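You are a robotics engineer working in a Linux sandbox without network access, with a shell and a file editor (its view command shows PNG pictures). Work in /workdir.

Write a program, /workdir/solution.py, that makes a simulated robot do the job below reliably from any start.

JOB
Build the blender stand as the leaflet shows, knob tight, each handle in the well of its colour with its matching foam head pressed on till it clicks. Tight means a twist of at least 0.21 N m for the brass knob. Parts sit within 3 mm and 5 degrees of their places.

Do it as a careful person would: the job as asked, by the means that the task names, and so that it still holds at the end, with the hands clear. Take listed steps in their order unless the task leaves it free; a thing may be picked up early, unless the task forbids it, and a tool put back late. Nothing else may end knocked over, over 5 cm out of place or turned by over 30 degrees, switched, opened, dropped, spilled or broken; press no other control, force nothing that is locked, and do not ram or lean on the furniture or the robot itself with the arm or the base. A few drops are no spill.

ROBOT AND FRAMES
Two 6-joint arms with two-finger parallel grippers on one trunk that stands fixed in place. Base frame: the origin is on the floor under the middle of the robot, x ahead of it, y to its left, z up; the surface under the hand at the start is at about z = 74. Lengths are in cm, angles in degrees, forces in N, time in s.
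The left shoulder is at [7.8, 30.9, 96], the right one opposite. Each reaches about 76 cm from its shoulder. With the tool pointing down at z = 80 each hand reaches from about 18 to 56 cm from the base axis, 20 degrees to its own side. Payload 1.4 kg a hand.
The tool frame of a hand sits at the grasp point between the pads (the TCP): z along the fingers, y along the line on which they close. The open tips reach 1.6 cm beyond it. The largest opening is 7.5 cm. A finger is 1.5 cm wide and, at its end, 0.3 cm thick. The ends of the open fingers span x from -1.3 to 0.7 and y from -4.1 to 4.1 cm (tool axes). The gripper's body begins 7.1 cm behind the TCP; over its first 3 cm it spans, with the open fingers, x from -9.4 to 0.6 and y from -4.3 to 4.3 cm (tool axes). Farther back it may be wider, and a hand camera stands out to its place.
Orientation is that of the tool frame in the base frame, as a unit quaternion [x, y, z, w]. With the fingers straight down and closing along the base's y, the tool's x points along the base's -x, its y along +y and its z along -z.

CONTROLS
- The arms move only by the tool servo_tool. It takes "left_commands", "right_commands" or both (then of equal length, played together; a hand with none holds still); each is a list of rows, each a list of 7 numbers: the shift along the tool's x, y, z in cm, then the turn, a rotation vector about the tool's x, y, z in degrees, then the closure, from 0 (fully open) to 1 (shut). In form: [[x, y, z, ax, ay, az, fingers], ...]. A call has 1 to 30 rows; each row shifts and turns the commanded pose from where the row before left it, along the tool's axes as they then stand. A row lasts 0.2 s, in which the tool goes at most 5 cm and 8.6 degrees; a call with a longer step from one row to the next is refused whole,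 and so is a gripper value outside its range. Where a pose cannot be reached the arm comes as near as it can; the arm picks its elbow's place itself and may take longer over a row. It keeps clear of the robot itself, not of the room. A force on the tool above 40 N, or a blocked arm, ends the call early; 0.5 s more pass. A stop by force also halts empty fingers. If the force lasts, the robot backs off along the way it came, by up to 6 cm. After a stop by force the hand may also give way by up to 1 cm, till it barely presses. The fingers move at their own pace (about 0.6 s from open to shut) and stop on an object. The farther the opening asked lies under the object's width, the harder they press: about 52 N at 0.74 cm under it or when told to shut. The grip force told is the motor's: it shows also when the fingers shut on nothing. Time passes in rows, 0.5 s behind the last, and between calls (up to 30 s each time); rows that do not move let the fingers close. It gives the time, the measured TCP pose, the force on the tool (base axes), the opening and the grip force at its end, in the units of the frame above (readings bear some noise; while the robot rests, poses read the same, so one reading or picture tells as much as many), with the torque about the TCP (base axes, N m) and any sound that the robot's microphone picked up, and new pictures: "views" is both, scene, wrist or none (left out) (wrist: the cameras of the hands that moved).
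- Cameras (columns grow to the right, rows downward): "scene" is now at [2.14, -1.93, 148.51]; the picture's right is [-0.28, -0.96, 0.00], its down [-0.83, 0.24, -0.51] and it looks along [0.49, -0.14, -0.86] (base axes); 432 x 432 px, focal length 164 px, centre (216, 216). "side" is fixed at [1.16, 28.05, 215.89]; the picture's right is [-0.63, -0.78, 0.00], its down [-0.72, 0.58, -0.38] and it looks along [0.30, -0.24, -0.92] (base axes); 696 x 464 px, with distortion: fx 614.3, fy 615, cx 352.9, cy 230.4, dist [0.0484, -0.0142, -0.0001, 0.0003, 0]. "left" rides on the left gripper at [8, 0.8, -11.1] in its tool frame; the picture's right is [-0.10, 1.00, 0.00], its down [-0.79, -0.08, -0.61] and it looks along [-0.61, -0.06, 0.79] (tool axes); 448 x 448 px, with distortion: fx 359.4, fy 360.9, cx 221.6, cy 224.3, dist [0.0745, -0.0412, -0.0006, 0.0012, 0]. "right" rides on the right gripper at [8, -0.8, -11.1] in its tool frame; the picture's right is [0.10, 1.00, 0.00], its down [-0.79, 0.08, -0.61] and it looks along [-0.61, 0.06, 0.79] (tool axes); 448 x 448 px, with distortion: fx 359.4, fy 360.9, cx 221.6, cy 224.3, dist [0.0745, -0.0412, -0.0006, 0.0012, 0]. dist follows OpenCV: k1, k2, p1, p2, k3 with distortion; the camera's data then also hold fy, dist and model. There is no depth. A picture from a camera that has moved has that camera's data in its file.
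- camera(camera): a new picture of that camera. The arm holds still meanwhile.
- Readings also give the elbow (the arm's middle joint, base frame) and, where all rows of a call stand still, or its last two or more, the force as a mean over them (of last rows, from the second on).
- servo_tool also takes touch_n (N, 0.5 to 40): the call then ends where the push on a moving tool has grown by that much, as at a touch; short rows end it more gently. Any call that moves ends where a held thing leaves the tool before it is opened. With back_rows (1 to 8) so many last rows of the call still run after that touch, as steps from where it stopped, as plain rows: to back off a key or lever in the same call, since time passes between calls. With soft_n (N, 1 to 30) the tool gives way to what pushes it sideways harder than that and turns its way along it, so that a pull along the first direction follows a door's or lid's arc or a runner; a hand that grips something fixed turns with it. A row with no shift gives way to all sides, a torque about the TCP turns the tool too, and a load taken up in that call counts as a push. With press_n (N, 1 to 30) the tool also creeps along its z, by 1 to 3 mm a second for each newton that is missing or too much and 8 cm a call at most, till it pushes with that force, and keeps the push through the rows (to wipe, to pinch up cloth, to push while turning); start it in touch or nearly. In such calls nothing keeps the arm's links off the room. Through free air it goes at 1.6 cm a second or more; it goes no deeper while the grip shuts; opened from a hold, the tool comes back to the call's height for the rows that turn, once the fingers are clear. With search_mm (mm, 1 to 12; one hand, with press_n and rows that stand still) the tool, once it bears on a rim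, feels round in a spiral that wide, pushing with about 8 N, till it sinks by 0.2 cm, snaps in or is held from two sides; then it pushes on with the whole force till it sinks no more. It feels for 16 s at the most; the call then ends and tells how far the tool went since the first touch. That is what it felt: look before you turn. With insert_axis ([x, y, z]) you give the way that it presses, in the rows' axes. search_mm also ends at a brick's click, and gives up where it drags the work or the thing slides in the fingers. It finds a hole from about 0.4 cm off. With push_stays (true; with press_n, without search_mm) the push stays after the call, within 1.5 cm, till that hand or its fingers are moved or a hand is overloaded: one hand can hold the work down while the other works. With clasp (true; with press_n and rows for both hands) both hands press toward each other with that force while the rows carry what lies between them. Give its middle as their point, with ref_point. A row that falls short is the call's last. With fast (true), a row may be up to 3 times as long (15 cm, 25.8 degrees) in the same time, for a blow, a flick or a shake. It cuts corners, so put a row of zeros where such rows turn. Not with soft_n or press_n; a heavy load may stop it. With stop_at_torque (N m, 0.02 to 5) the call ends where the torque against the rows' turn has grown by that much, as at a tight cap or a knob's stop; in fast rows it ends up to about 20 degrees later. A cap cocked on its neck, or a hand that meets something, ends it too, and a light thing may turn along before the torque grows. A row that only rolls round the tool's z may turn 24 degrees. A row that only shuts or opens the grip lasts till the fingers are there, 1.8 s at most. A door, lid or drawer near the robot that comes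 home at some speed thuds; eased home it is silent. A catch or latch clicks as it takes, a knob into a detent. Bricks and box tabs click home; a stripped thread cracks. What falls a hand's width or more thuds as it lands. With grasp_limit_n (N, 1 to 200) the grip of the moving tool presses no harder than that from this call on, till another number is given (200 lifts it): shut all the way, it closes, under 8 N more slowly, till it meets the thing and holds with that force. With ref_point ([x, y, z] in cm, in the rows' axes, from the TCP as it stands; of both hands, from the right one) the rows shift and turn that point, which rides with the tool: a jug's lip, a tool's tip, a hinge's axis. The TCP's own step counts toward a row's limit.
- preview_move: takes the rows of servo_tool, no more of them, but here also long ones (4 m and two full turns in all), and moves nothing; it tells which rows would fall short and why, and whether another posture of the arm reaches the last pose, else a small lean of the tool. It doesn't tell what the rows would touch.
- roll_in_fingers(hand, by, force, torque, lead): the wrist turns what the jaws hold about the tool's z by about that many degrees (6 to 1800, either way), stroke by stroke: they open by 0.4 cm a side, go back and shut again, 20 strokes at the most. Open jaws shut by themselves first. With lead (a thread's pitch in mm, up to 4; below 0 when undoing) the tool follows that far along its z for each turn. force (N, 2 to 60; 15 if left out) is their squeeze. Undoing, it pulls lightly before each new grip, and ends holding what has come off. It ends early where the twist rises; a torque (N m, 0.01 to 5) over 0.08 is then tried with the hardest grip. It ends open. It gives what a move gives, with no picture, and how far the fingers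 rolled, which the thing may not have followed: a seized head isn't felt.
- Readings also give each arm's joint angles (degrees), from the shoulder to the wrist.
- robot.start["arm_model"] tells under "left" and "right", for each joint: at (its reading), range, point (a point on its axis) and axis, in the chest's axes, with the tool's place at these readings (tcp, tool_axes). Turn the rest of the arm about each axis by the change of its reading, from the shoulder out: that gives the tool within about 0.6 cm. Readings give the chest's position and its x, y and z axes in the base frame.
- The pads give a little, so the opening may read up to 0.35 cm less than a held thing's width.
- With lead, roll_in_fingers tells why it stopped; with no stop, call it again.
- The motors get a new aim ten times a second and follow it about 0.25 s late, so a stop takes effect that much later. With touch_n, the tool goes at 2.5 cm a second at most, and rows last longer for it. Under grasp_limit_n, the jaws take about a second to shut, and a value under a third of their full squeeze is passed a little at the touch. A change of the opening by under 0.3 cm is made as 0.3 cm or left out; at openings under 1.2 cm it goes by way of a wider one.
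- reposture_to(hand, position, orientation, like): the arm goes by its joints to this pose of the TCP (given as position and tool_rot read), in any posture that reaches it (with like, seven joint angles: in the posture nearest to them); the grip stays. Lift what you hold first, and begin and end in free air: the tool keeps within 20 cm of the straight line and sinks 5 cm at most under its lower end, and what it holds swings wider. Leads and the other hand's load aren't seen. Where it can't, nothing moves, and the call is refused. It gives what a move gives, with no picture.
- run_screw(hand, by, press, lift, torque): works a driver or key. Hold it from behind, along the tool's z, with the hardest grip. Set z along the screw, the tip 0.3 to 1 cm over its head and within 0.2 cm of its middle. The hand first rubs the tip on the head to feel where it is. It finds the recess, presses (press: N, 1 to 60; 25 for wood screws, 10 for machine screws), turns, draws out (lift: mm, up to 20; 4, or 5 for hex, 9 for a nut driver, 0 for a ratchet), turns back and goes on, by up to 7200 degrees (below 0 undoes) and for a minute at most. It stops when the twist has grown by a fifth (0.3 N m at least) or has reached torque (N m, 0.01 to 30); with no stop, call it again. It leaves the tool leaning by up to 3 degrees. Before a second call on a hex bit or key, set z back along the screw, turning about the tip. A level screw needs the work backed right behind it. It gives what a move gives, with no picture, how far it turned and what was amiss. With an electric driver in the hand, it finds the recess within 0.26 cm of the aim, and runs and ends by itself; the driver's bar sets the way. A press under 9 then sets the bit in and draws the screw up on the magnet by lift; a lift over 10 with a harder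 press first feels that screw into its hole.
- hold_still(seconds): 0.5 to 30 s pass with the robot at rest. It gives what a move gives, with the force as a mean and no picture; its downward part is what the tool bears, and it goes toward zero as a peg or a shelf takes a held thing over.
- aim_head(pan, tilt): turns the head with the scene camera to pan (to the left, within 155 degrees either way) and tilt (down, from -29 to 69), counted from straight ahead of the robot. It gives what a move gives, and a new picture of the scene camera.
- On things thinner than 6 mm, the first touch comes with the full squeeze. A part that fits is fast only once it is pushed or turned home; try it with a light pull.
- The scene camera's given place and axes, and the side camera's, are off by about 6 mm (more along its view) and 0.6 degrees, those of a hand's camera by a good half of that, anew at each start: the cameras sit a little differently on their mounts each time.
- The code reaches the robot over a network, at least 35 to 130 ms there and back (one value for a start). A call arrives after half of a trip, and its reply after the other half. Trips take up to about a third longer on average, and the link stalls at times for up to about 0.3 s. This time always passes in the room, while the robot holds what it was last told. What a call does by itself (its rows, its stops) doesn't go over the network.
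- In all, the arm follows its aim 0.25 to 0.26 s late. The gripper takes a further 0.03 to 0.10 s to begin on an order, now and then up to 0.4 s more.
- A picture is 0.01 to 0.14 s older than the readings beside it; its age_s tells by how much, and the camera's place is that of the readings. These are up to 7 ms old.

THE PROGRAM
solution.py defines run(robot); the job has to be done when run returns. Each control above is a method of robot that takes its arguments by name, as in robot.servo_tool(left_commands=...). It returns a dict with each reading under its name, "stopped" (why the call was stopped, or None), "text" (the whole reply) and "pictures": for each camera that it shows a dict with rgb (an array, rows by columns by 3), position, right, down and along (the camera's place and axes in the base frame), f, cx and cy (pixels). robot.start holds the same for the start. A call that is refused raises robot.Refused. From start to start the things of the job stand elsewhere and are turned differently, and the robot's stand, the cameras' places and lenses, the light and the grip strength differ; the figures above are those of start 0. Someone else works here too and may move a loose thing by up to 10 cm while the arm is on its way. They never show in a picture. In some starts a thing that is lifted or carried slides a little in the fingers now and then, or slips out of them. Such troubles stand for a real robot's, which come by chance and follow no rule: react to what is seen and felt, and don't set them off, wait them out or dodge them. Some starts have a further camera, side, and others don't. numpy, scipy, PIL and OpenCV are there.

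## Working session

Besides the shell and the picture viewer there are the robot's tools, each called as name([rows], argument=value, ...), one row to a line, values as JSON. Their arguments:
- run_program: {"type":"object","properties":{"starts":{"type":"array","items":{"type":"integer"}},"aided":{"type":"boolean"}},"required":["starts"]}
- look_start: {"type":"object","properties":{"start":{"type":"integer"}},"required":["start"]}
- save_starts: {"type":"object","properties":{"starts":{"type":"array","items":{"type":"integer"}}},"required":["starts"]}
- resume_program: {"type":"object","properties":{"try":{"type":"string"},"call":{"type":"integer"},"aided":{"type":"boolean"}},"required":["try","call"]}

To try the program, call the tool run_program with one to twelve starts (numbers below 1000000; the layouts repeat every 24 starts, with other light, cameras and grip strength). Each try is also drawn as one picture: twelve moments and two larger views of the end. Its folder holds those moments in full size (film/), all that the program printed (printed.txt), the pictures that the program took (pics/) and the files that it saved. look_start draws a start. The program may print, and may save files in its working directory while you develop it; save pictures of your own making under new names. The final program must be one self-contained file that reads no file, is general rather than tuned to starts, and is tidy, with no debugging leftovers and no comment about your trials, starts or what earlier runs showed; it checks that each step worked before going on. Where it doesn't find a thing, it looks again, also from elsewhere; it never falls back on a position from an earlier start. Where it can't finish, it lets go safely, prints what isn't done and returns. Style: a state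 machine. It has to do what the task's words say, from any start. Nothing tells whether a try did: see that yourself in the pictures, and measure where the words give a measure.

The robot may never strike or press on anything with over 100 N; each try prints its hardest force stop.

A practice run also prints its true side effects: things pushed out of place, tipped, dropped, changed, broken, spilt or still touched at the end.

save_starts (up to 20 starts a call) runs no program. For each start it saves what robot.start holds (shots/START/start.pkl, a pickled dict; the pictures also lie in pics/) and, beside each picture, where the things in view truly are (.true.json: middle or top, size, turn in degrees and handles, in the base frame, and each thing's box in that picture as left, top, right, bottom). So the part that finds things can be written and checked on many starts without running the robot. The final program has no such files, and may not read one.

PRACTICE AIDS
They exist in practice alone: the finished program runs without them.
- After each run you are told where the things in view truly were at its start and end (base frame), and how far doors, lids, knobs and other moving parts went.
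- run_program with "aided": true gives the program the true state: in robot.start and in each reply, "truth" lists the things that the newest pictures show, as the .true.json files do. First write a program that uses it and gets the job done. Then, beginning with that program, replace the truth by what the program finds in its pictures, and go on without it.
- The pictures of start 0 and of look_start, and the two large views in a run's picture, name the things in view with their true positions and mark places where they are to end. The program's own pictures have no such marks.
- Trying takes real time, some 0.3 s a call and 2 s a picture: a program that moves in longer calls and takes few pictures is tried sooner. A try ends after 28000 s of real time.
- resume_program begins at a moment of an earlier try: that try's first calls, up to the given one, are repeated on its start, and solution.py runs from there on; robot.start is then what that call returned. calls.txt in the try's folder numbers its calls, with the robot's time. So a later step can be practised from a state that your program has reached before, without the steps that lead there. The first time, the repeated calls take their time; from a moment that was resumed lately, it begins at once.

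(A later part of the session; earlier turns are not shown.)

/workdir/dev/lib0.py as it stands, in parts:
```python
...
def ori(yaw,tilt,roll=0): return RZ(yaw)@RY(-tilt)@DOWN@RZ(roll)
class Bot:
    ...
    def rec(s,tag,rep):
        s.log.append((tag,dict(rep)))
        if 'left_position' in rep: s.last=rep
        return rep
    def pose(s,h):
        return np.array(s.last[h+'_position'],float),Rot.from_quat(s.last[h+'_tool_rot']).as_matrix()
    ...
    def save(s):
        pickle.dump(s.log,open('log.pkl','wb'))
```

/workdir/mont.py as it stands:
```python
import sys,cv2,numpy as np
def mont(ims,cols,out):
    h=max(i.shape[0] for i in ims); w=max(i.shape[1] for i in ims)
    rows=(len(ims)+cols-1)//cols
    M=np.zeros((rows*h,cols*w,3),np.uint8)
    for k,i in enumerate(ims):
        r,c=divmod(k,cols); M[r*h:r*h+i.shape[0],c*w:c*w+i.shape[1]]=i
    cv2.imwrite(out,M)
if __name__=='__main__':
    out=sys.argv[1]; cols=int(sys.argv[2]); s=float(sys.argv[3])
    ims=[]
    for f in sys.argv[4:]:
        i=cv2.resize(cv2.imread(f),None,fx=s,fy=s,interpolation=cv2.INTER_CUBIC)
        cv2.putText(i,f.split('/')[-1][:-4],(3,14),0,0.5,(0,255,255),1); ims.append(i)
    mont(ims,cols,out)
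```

View /workdir/v/a.png

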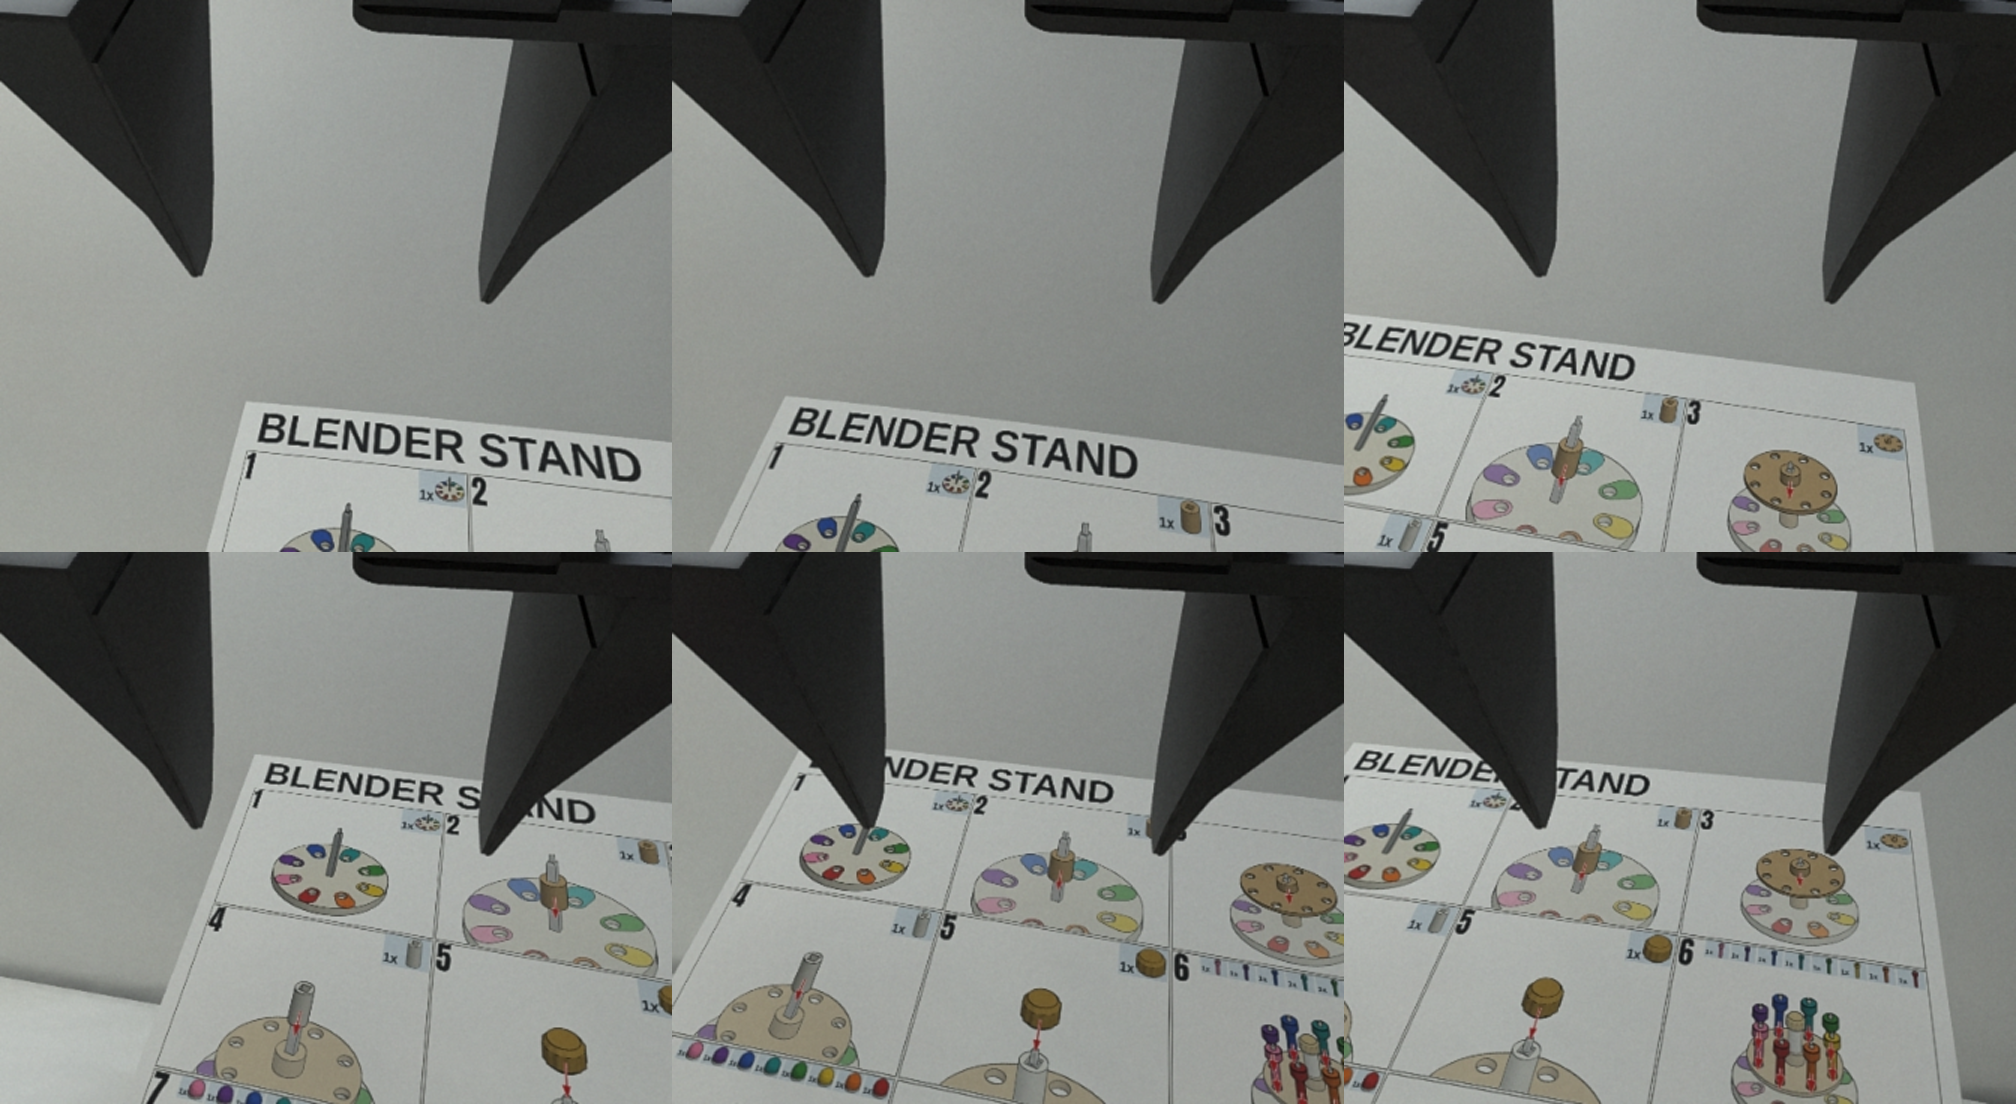

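```bash
cd /workdir; python3 - <<'E'
import cv2,pickle
from mont import mont
L=pickle.load(open('runs/003_start0/log.pkl','rb'))
ims=[]
for tag,r in L:
    if tag in('leaf1','base','disc','handle','head','spacer','sleeve'):
        im=list(r['pictures'].values())[0]['rgb'][::-1,::-1,::-1]
        ims.append(cv2.resize(im[80:],None,fx=1.5,fy=1.5,interpolation=cv2.INTER_CUBIC))
mont(ims,3,'v/a.png')
E
```

```text
(no output)
```

View /workdir/v/a.png

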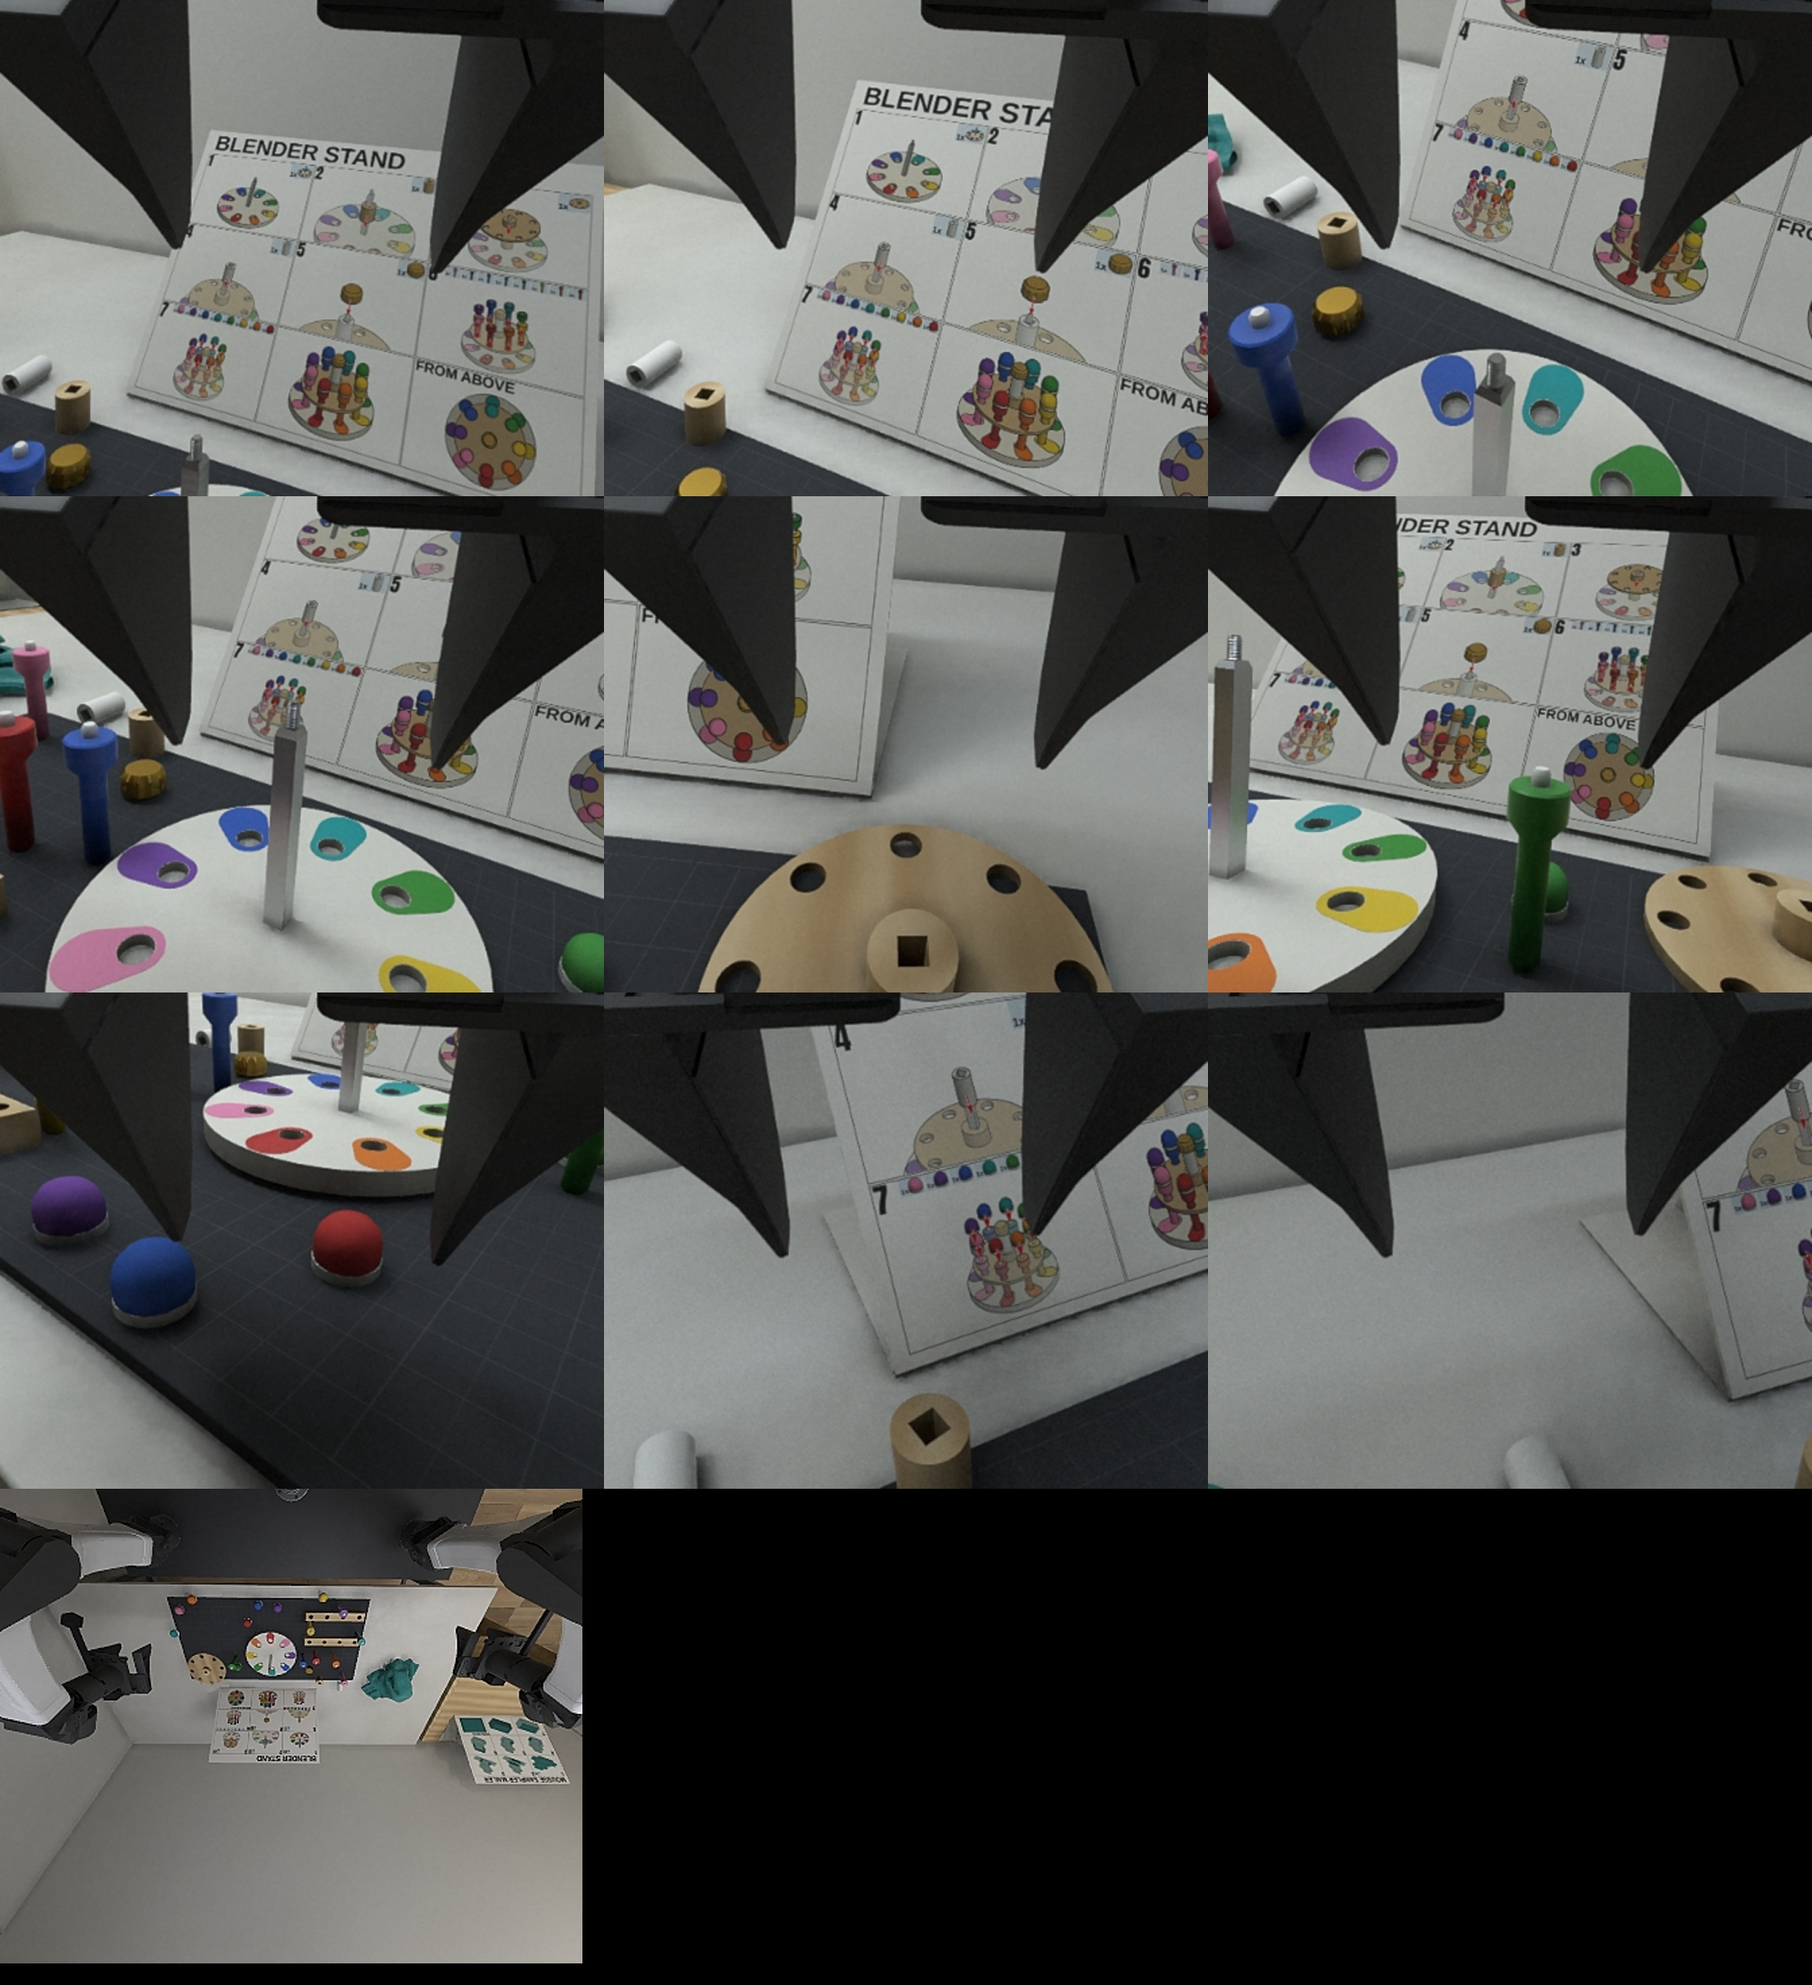

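```bash
cd /workdir; cat > dev/kin0.py <<'E'
import numpy as np
from scipy.spatial.transform import Rotation as Rot
IDX=[0,1,3,4,5,6]
class Kin:
    def __init__(s,m,chest=(0,0,96.)):
        s.q0=np.array(m['at'])[IDX]; s.P=np.array(m['point'])[IDX]+chest; s.A=np.array(m['axis'])[IDX]
        s.A/=np.linalg.norm(s.A,axis=1)[:,None]
        s.lim=np.array(m['range'])[IDX]; s.tcp=np.array(m['tcp'])+chest
        u,_,v=np.linalg.svd(np.array(m['tool_axes']).T); s.R0=u@v
    def fk(s,q,full=False):
        R=np.eye(3); t=np.zeros(3); Ps=[];As=[]
        for i in range(6):
            Ps.append(R@s.P[i]+t); As.append(R@s.A[i])
            Ri=Rot.from_rotvec(s.A[i]*np.radians(q[i]-s.q0[i])).as_matrix()
            t=t+R@(s.P[i]-Ri@s.P[i]); R=R@Ri
        p=R@s.tcp+t; R=R@s.R0
        return (p,R,np.array(Ps),np.array(As)) if full else (p,R)
    def jac(s,q):
        p,R,P,A=s.fk(q,True)
        return p,R,np.vstack([np.cross(A,p-P).T,A.T])
    def ik(s,p,R,q):
        q=np.array(q,float)
        for _ in range(60):
            pp,RR,J=s.jac(q)
            e=np.r_[p-pp,20*Rot.from_matrix(R@RR.T).as_rotvec()]
            if np.linalg.norm(e)<1e-3: break
            J[3:]*=20
            dq=np.degrees(np.linalg.solve(J.T@J+0.5*np.eye(6),J.T@e))
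            dq*=min(1,20/np.abs(dq).max())
            q=np.clip(q+dq,s.lim[:,0],s.lim[:,1])
        return q,np.linalg.norm(e)
E
python3 - <<'E'
import sys,pickle; sys.path.insert(0,'dev')
from lib0 import *; from kin0 import *
L=pickle.load(open('runs/003_start0/log.pkl','rb'))
st=L[0][1]
K={h:Kin(st['arm_model'][h],np.array(st['chest position'])) for h in('left','right')}
for tag,r in L[::3]:
    if 'left_position' not in r: continue
    for h in K:
        p,R=K[h].fk(np.array(r[h+'_joint angles'])[IDX])
        print(h[0],p-r[h+'_position'],np.degrees(Rot.from_matrix(R@Rot.from_quat(r[h+'_tool_rot']).as_matrix().T).as_rotvec()),end=' ')
    print()
k=K['right']
p,R,P,A=k.fk([0,0,90,90,90,0],True); print(p,R,P,A,sep='\n')
# reach: max horizontal distance from the yaw axis by tilt and z
for z in (76,82,88,92):
    out=[]
    for tilt in (-30,-15,0,10,20,30,40,50,60,75,90):
        ok=[]; q=np.array([0,10,95,75,90,0.])
        for d in range(10,80):
            q2,e=k.ik(np.array([6+d,-30,z]),ori(0,tilt),q)
            if e<0.05 : ok.append(d); q=q2
        out.append((tilt,min(ok),max(ok)) if ok else (tilt,))
    print(z,out)
E
```

```text
l [ 0.    0.01 -0.04] [0.02 0.05 0.03] r [-0.    0.01 -0.01] [-0.12  0.1   0.13] 
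l [ 0.    0.   -0.04] [0.02 0.05 0.03] r [ 0.   -0.01 -0.03] [ 0.   -0.01  0.05] 
l [ 0.01  0.   -0.04] [0.02 0.05 0.03] r [ 0.02 -0.02 -0.09] [-0.06  0.1  -0.  ] 
l [ 0.    0.   -0.04] [0.02 0.05 0.03] r [ 0.02 -0.02  0.01] [ 0.04 -0.04 -0.03] 
l [ 0.    0.01 -0.04] [0.02 0.05 0.03] r [0.01 0.02 0.01] [-0.03 -0.12  0.06] 
l [ 0.    0.   -0.04] [0.02 0.05 0.03] r [0.01 0.01 0.02] [ 0.   -0.12  0.05] 
l [ 0.    0.   -0.04] [0.02 0.05 0.03] r [ 0.04 -0.   -0.01] [ 0.03 -0.12 -0.  ] 
l [-0.02 -0.04 -0.05] [-0.08  0.03  0.01] r [-0.02  0.    0.  ] [ 0.06 -0.02 -0.08] 
l [-0.04 -0.04 -0.06] [0.06 0.1  0.04] r [-0.03  0.   -0.02] [ 0.06 -0.02 -0.08] 
[ 28.09 -30.   104.36]
[[-1.  0. -0.]
 [ 0.  1. -0.]
 [ 0. -0. -1.]]
[[  5.99 -30.    91.9 ]
 [  7.99 -30.    95.99]
 [  7.99 -29.99 122.39]
 [ 32.49 -29.99 128.39]
 [ 36.44 -30.   120.99]
 [ 32.49 -29.99 117.46]]
[[ 0.  0.  1.]
 [-0.  1.  0.]
 [-0.  1.  0.]
 [-0.  1.  0.]
 [-1. -0. -0.]
 [-0. -0. -1.]]
76 [(-30, 10, 35), (-15, 10, 42), (0, 10, 49), (10, 10, 53), (20, 14, 57), (30, 19, 61), (40, 23, 65), (50, 26, 69), (60, 32, 72), (75, 46, 74), (90, 58, 75)]
82 [(-30, 10, 33), (-15, 10, 41), (0, 10, 48), (10, 10, 52), (20, 10, 56), (30, 10, 61), (40, 19, 65), (50, 25, 69), (60, 29, 72), (75, 40, 75), (90, 55, 76)]
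88 [(-30, 10, 28), (-15, 10, 38), (0, 10, 46), (10, 10, 50), (20, 10, 55), (30, 10, 59), (40, 10, 64), (50, 15, 68), (60, 24, 71), (75, 33, 75), (90, 50, 77)]
92 [(-30, 10, 23), (-15, 10, 34), (0, 10, 44), (10, 10, 49), (20, 10, 53), (30, 10, 58), (40, 10, 62), (50, 13, 67), (60, 17, 70), (75, 30, 75), (90, 43, 77)]
```

```bash
cd /workdir; cat > dev/e2.py <<'E'
CAMP={'left':np.array([8,.8,-11.1]),'right':np.array([8,-.8,-11.1])}
def run(robot):
    b=Bot(robot); rng=np.random.default_rng(1)
    st=robot.start
    K={h:Kin(st['arm_model'][h],np.array(st['chest position'])) for h in('left','right')}
    cmd={h:b.pose(h) for h in K}
    def go(h,p,R,tag,views=None,wait=0,**kw):
        rows=b.rows(h,np.array(p,float),R,3.0,7.0,p0R0=cmd[h]); cmd[h]=(np.array(p,float),R)
        rows+=[[0,0,0,0,0,0,0]]*wait
        while rows:
            k=dict(kw); k[h+'_commands']=rows[:30]; rows=rows[30:]
            if views and not rows: k['views']=views
            rep=robot.servo_tool(**k); rep['cmd']=cmd[h]; rep['hand']=h; b.rec(tag,rep)
        q,Q=b.pose(h)
        print(tag,h,'err',q-p,np.degrees(Rot.from_matrix(Q@R.T).as_rotvec()),'F',rep[h+'_wrist_force'],'t',rep['t'],rep['stopped'])
    def hold(h,t):
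        rep=robot.hold_still(seconds=t); rep['cmd']=cmd[h]; rep['hand']=h; b.rec('hold',rep)
        q,Q=b.pose(h); p,R=cmd[h]
        print('   hold err',q-p,np.degrees(Rot.from_matrix(Q@R.T).as_rotvec()),'F',rep[h+'_wrist_force'],'t',rep['t'])
    B=np.array([46.5,-6.5,76.])
    try:
        for h,sg,y0 in (('right',1,28),('left',-1,-42)):
            n=0
            while n<30:
                R=ori(y0+rng.uniform(-40,40),rng.uniform(-15,45),rng.uniform(-35,35))
                d=R@np.array([-.30,0,.95]); c=B-d*rng.uniform(27,36)
                p=c-R@CAMP[h]
                if p[2]<90 or p[0]<22: continue
                q,e=K[h].ik(p,R,np.array(b.last[h+'_joint angles'])[IDX])
                if e>0.05 or (np.minimum(q-K[h].lim[:,0],K[h].lim[:,1]-q)<6).any() or q[2]<20: continue
                go(h,p,R,'cal','wrist',wait=3); n+=1
                if n<4:
                    for t in (.5,1,2): hold(h,t)
            if h=='right':
                R=ori(28,25); p=np.array([42,-9,89.])
                go(h,p+[0,0,3],R,'pre'); go(h,p,R,'step','wrist',wait=5)
                for ax in (0,1,2):
                    for dlt in (.1,.1,.1,.1,-.1,-.1,-.1,-.1,-.1,-.1,.2,.2):
                        p=p+np.eye(3)[ax]*dlt
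                        go(h,p,R,'step%d%+.1f'%(ax,dlt),'wrist' if ax<2 else None,wait=3)
            go(h,[30,-42*sg,100],ori(0,10),'park')
    finally:
        b.save()
E
cat dev/lib0.py dev/kin0.py dev/e2.py > solution.py
```

```text
(no output)
```

run_program(starts=[0])

```text
start 0: the program ran to its end; ended at 256 s after 118 calls; force stops 0; side effects: none; picture: runs/004_start0/film.png
truly, at the start (base frame, cm): thick spacer middle [58.0, 12.4, 76.5], turned -167.0 degrees; holed disc middle [53.6, -33.3, 76.0], turned -173.0 degrees; slim sleeve middle [62.0, 22.0, 75.1], turned 93.0 degrees; red blender handle middle [44.9, 9.5, 79.0], turned -31.0 degrees; orange blender handle middle [46.1, 16.8, 79.0], turned 43.0 degrees; yellow blender handle middle [33.4, 6.9, 79.0], turned -60.0 degrees; green blender handle middle [47.5, -20.9, 79.0], turned -90.0 degrees; teal blender handle middle [37.1, 24.4, 79.0], turned -38.0 degrees; blue blender handle middle [46.3, 5.0, 79.0], turned 1.0 degrees; purple blender handle middle [27.2, 16.8, 79.0], turned 7.0 degrees; pink blender handle middle [54.8, 21.2, 79.0], turned 71.0 degrees; brass knob middle [53.0, 8.0, 75.8], turned -90.0 degrees; red foam head middle [33.3, -14.9, 75.9], turned 134.0 degrees; orange foam head middle [25.4, -32.4, 75.9], turned 82.0 degrees; yellow foam head middle [24.1, 11.0, 75.6], turned 77.0 degrees; green foam head middle [52.0, -20.6, 75.9], turned -126.0 degrees
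truly, at the end (base frame, cm): thick spacer middle [58.0, 12.4, 76.5], turned -167.0 degrees; holed disc middle [53.6, -33.3, 76.0], turned -173.0 degrees; slim sleeve middle [62.0, 22.0, 75.1], turned 93.0 degrees; red blender handle middle [44.9, 9.5, 79.0], turned -31.0 degrees; orange blender handle middle [46.1, 16.8, 79.0], turned 43.0 degrees; yellow blender handle middle [33.4, 6.9, 79.0], turned -60.0 degrees; green blender handle middle [47.5, -20.9, 79.0], turned -90.0 degrees; teal blender handle middle [37.1, 24.4, 79.0], turned -38.0 degrees; blue blender handle middle [46.3, 5.0, 79.0], turned 1.0 degrees; purple blender handle middle [27.2, 16.8, 79.0], turned 7.0 degrees; pink blender handle middle [54.8, 21.2, 79.0], turned 71.0 degrees; brass knob middle [53.0, 8.0, 75.8], turned -90.0 degrees; red foam head middle [33.3, -14.9, 75.9], turned 134.0 degrees; orange foam head middle [25.4, -32.4, 75.9], turned 82.0 degrees; yellow foam head middle [24.1, 11.0, 75.6], turned 77.0 degrees; green foam head middle [52.0, -20.6, 75.9], turned -126.0 degrees
 -0.14] [0.41 0.68 0.75] F [3.3, -3.7, 0.0] t 178.7
   hold err [-0.19  0.17 -0.14] [0.41 0.68 0.75] F [3.1, -2.7, -1.0] t 181.3
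cal left err [0.12 0.01 0.11] [ 0.26 -0.92 -0.29] F [-6.7, 5.0, -2.1] t 184.4 None
cal left err [-0.03 -0.13  0.2 ] [-0.66 -0.18 -0.9 ] F [-5.9, 8.3, -2.2] t 187.1 None
cal left err [0.18 0.02 0.11] [-0.06 -0.59  0.44] F [-2.0, 0.6, -0.1] t 191.8 None
cal left err [-0.16  0.14 -0.27] [ 0.82  0.05 -0.39] F [6.8, -1.6, 0.2] t 193.6 None
cal left err [ 0.16 -0.22  0.12] [-0.77 -0.33 -0.49] F [-8.2, 6.6, -3.0] t 195.9 None
cal left err [-0.14  0.05 -0.28] [0.13 1.01 0.37] F [6.2, -6.2, 1.7] t 197.7 None
cal left err [-0.19  0.04  0.08] [-0.13  0.37 -0.74] F [2.7, -1.2, 2.5] t 201.4 None
cal left err [ 0.17 -0.   -0.12] [ 0.02 -0.18  0.61] F [-1.5, 0.5, -2.4] t 204.1 None
cal left err [ 0.   -0.17  0.17] [-0.73 -0.3  -0.74] F [-8.6, 8.0, -3.1] t 205.8 None
cal left err [-0.06  0.09 -0.2 ] [0.6  0.57 0.55] F [5.8, -3.5, 1.3] t 207.6 None
cal left err [-0.12 -0.18  0.17] [-0.34 -0.07 -0.56] F [-4.3, 6.1, -1.5] t 210.9 None
cal left err [ 0.23 -0.09 -0.11] [-0.08 -0.39  0.44] F [6.7, -5.7, 0.4] t 213.8 None
cal left err [-0.17  0.11 -0.2 ] [0.63 0.92 0.71] F [6.1, -1.9, 0.3] t 216.6 None
cal left err [-0.21  0.14  0.09] [ 0.09  0.38 -0.67] F [5.0, -1.7, 1.2] t 218.3 None
cal left err [-0.03 -0.13  0.26] [-0.36 -0.46 -0.69] F [-9.0, 7.6, -2.8] t 221.0 None
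cal left err [-0.32  0.05 -0.21] [0.24 0.75 0.21] F [6.1, -4.4, 0.4] t 223.1 None
cal left err [ 0.12 -0.02  0.15] [-0.24 -0.51  0.58] F [-9.0, 6.2, -1.6] t 225.2 None
cal left err [-0.19 -0.07 -0.25] [-0.11  0.25 -0.88] F [0.0, 1.0, -3.5] t 228.2 None
cal left err [-0.29  0.31 -0.19] [0.62 0.63 0.58] F [1.1, -0.8, -1.7] t 230.7 None
cal left err [-0.08 -0.04 -0.13] [-0.32  0.58  0.2 ] F [7.2, -4.1, 1.4] t 233.2 None
cal left err [ 0.   -0.15  0.07] [-0.67  0.03 -0.64] F [-4.8, 6.4, -1.6] t 235.8 None
cal left err [-0.18  0.16 -0.28] [0.44 0.49 0.61] F [3.3, -2.9, -0.6] t 237.7 None
cal left err [ 0.18 -0.03  0.17] [-0.1  -0.91 -0.51] F [-8.1, 6.2, -3.8] t 239.8 None
cal left err [-0.08  0.08 -0.08] [0.38 0.25 0.34] F [3.5, -2.4, 2.1] t 242.2 None
cal left err [-0.08 -0.13  0.1 ] [-0.4   0.04 -0.78] F [0.7, -0.6, 1.4] t 245.9 None
cal left err [ 0.02  0.02 -0.18] [-0.02 -0.34  0.63] F [1.0, -1.3, -3.2] t 248.2 None
cal left err [-0.27 -0.14  0.11] [-0.49  0.12 -0.64] F [-0.6, 5.2, -0.6] t 251.5 None
park left err [ 0.26 -0.05 -0.23] [ 0.11 -1.02  1.39] F [-3.5, -1.7, -2.9] t 255.5 None
```

```bash
cd /workdir; ls runs; cat runs/004*/printed.txt | cut -c1-120 | awk 'NR<16 || (NR>36 && NR<82)'
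```

```text
003_start0
004_start0
cal right err [-0.2   0.02 -0.16] [ 0.02  0.88 -0.33] F [5.1, 1.2, 1.6] t 3.2 None
   hold err [-0.21  0.02 -0.17] [ 0.02  0.88 -0.33] F [3.8, 1.9, 1.7] t 4.4
   hold err [-0.21  0.02 -0.17] [-0.02  0.88 -0.24] F [3.6, 2.5, 0.5] t 6.0
   hold err [-0.22  0.02 -0.18] [-0.02  0.88 -0.24] F [3.5, 1.4, -0.2] t 8.6
cal right err [ 0.03 -0.07  0.1 ] [-0.2  -0.55  0.51] F [-6.8, -4.0, -3.1] t 11.9 None
   hold err [ 0.04 -0.09  0.1 ] [-0.19 -0.55  0.4 ] F [-6.6, -3.0, -3.0] t 13.0
   hold err [ 0.05 -0.09  0.1 ] [-0.19 -0.55  0.4 ] F [-6.6, -4.2, -1.2] t 14.7
   hold err [ 0.06 -0.09  0.1 ] [-0.19 -0.55  0.4 ] F [-4.6, -2.4, -0.8] t 17.3
cal right err [-0.16 -0.1  -0.14] [ 0.11  0.78 -0.4 ] F [4.5, 4.0, 0.3] t 20.0 None
   hold err [-0.17 -0.1  -0.14] [ 0.11  0.78 -0.4 ] F [3.6, 3.4, -0.2] t 21.1
   hold err [-0.17 -0.1  -0.14] [ 0.11  0.78 -0.4 ] F [3.0, 2.4, 0.7] t 22.8
   hold err [-0.18 -0.11 -0.14] [ 0.11  0.78 -0.4 ] F [3.6, 3.4, -0.4] t 25.4
cal right err [0.21 0.13 0.03] [-0.28 -0.55  0.73] F [-8.8, -6.0, -2.0] t 27.4 None
cal right err [-0.24 -0.19 -0.17] [-0.64  0.6  -0.72] F [7.1, 2.6, 0.7] t 30.1 None
cal right err [-0.21 -0.01 -0.08] [-0.1   0.11  0.76] F [5.2, 0.3, 1.8] t 32.4 None
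cal right err [-0.27 -0.05 -0.15] [ 0.28  0.88 -0.07] F [3.7, 3.7, 0.5] t 92.6 None
cal right err [ 0.14 -0.13 -0.04] [-0.27 -0.3   0.75] F [-7.4, -4.3, -1.0] t 94.5 None
cal right err [ 0.19 -0.08  0.05] [-0.07 -0.22  0.79] F [-3.4, -0.7, -1.0] t 96.7 None
pre right err [-0.84 -0.17 -0.31] [-0.64  2.78 -0.96] F [6.1, 2.3, -0.1] t 98.2 None
step right err [-0.09  0.03  0.23] [ 0.24  0.57 -0.3 ] F [-0.5, 0.2, 2.0] t 100.0 None
step0+0.1 right err [-0.19  0.02  0.18] [ 0.22  0.68 -0.3 ] F [-4.7, -3.3, -0.3] t 101.5 None
step0+0.1 right err [-0.23 -0.01  0.1 ] [ 0.08  0.76 -0.32] F [-5.5, -3.0, 0.1] t 103.0 None
step0+0.1 right err [-0.31 -0.02  0.02] [ 0.06  0.75 -0.21] F [-6.0, -1.4, -0.7] t 104.4 None
step0+0.1 right err [-0.28 -0.04 -0.01] [ 0.06  0.75 -0.21] F [-6.2, -2.3, 0.1] t 105.9 None
step0-0.1 right err [-0.18 -0.04  0.  ] [ 0.06  0.75 -0.21] F [-3.2, -0.9, 0.0] t 107.4 None
step0-0.1 right err [-0.12  0.01  0.  ] [ 0.06  0.75 -0.21] F [1.5, 0.9, 1.1] t 108.9 None
step0-0.1 right err [-0.17 -0.03 -0.14] [-0.1   0.83 -0.12] F [5.5, 3.0, 0.6] t 110.3 None
step0-0.1 right err [-0.2  -0.06 -0.22] [-0.13  0.94 -0.11] F [5.9, 3.9, -0.1] t 111.8 None
step0-0.1 right err [-0.11 -0.06 -0.22] [-0.13  0.94 -0.11] F [5.5, 3.0, -0.4] t 113.2 None
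step0-0.1 right err [-0.18 -0.12 -0.22] [-0.13  0.94 -0.11] F [6.9, 3.3, 0.5] t 114.7 None
step0+0.2 right err [-0.27 -0.08 -0.16] [-0.08  0.72 -0.12] F [-2.5, -1.6, -1.8] t 116.2 None
step0+0.2 right err [-0.2  -0.06 -0.02] [ 0.11  0.53 -0.22] F [-6.0, -3.0, -1.2] t 117.6 None
step1+0.1 right err [-0.19 -0.02  0.04] [ 0.23  0.42 -0.07] F [-5.4, -3.4, -0.2] t 119.1 None
step1+0.1 right err [-0.2  -0.07 -0.02] [ 0.09  0.5  -0.08] F [-5.6, -3.7, 0.2] t 120.5 None
step1+0.1 right err [-0.17 -0.13  0.05] [0.21 0.42 0.04] F [-5.0, -3.7, -0.6] t 122.0 None
step1+0.1 right err [-0.19 -0.15  0.04] [0.18 0.41 0.15] F [-4.0, -2.0, 0.4] t 123.5 None
step1-0.1 right err [-0.17 -0.07  0.03] [0.21 0.42 0.04] F [-2.9, -1.3, 1.0] t 124.9 None
step1-0.1 right err [-0.06 -0.02  0.06] [ 0.26  0.31 -0.07] F [-5.9, -3.2, 0.0] t 126.4 None
step1-0.1 right err [-0.04  0.    0.05] [ 0.26  0.31 -0.07] F [-0.5, 0.0, 1.1] t 127.8 None
step1-0.1 right err [-0.03  0.06  0.04] [ 0.26  0.31 -0.07] F [0.2, 1.0, 1.8] t 129.3 None
step1-0.1 right err [-0.05  0.01 -0.03] [ 0.11  0.53 -0.22] F [2.6, 2.5, 0.7] t 130.8 None
step1-0.1 right err [-0.07  0.04 -0.1 ] [ 0.    0.62 -0.35] F [3.2, 3.1, 1.2] t 132.2 None
step1+0.2 right err [-0.14 -0.09 -0.11] [-0.05  0.61 -0.13] F [3.5, 2.0, 2.0] t 133.7 None
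step1+0.2 right err [-0.17 -0.04 -0.02] [0.1  0.39 0.02] F [-4.7, -2.9, -0.7] t 135.2 None
step2+0.1 right err [-0.05  0.01 -0.04] [0.15 0.17 0.01] F [-5.3, -3.3, -1.5] t 136.6 None
step2+0.1 right err [ 0.01  0.05 -0.05] [0.24 0.17 0.17] F [-3.8, -2.6, -1.2] t 138.1 None
step2+0.1 right err [ 0.07  0.12 -0.03] [0.27 0.06 0.16] F [-2.7, -3.2, -0.9] t 139.5 None
step2+0.1 right err [ 0.11  0.07 -0.03] [0.29 0.07 0.05] F [-2.9, -3.7, -2.0] t 141.0 None
step2-0.1 right err [0.08 0.09 0.05] [0.24 0.17 0.17] F [1.9, -0.1, 1.1] t 142.4 None
step2-0.1 right err [0.   0.   0.03] [0.12 0.28 0.01] F [1.4, 0.5, 1.5] t 143.8 None
step2-0.1 right err [-0.08  0.    0.06] [0.07 0.38 0.13] F [0.4, 0.4, 0.9] t 145.3 None
step2-0.1 right err [-0.09 -0.01  0.14] [0.07 0.38 0.13] F [0.3, -0.1, 1.8] t 146.8 None
step2-0.1 right err [-0.12 -0.02  0.07] [0.05 0.49 0.13] F [-0.8, 0.2, 3.6] t 148.2 None
step2-0.1 right err [-0.11  0.    0.11] [0.05 0.49 0.13] F [-0.7, -0.5, 3.0] t 149.7 None
step2+0.2 right err [-0.1   0.02 -0.07] [0.05 0.49 0.13] F [-3.2, -2.5, -0.2] t 151.1 None
step2+0.2 right err [-0.04 -0.01 -0.18] [0.07 0.38 0.13] F [-2.8, -1.3, -2.0] t 152.6 None
park right err [ 0.41 -0.14  0.21] [-0.62 -0.55 -0.74] F [-5.6, 2.8, -3.6] t 155.8 None
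cal left err [-0.07 -0.1   0.04] [-0.15  0.21 -0.64] F [-4.9, 6.8, -1.9] t 160.5 None
   hold err [-0.06 -0.11  0.04] [-0.15  0.21 -0.64] F [-4.2, 5.5, -1.5] t 161.7
   hold err [-0.06 -0.11  0.05] [-0.15  0.21 -0.64] F [-5.0, 4.5, -1.0] t 163.3
```

```bash
cd /workdir; cat > dev/vis0.py <<'E'
import numpy as np, cv2
from scipy.spatial.transform import Rotation as Rot
from scipy.optimize import least_squares
class Cam:
    def __init__(s,pic):
        s.rgb=pic['rgb']; s.p=np.array(pic['position'],float)
        u,_,v=np.linalg.svd(np.array([pic['right'],pic['down'],pic['along']],float).T); s.R=u@v
        s.fx=pic['f']; s.fy=pic.get('fy',pic['f']); s.cx=pic['cx']; s.cy=pic['cy']; s.d=np.array(pic.get('dist',np.zeros(5)),float)
        s.K=np.array([[s.fx,0,s.cx],[0,s.fy,s.cy],[0,0,1]])
    def pc(s,X):
        x=X[...,0]/X[...,2]; y=X[...,1]/X[...,2]; r=x*x+y*y; k1,k2,p1,p2,k3=s.d
        g=1+r*(k1+r*(k2+r*k3))
        return np.stack([s.fx*(x*g+2*p1*x*y+p2*(r+2*x*x))+s.cx, s.fy*(y*g+p1*(r+2*y*y)+2*p2*x*y)+s.cy],-1)
    def proj(s,P): return s.pc((np.asarray(P,float)-s.p)@s.R)
    def ray(s,uv):
        n=cv2.undistortPoints(np.asarray(uv,float).reshape(-1,1,2),s.K,s.d).reshape(-1,2)
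        d=np.c_[n,np.ones(len(n))]@s.R.T; return d/np.linalg.norm(d,axis=1)[:,None]
    def hit(s,uv,z):
        d=s.ray(uv); return s.p+d*((z-s.p[2])/d[:,2])[:,None]
def rectify(c,cen,z,half,res):
    g=np.arange(-half,half,res); X,Y=np.meshgrid(-g,-g,indexing='ij')
    uv=c.proj(np.stack([X+cen[0],Y+cen[1],0*X+z],-1)).astype(np.float32)
    return cv2.remap(c.rgb,uv[...,0],uv[...,1],cv2.INTER_CUBIC)
E
python3 - <<'E'
import sys,pickle; sys.path.insert(0,'dev')
from lib0 import *; from vis0 import *; from mont import mont
L=pickle.load(open('runs/004_start0/log.pkl','rb'))
C=[r for t,r in L if t=='cal']
ims=[rectify(Cam(r['pictures'][r['hand']]),(46.5,-6.5),76.3,13,0.065)[...,::-1] for r in C[:4]+C[30:34]]
mont(ims,4,'v/a.png')
E
```

```text
(no output)
```

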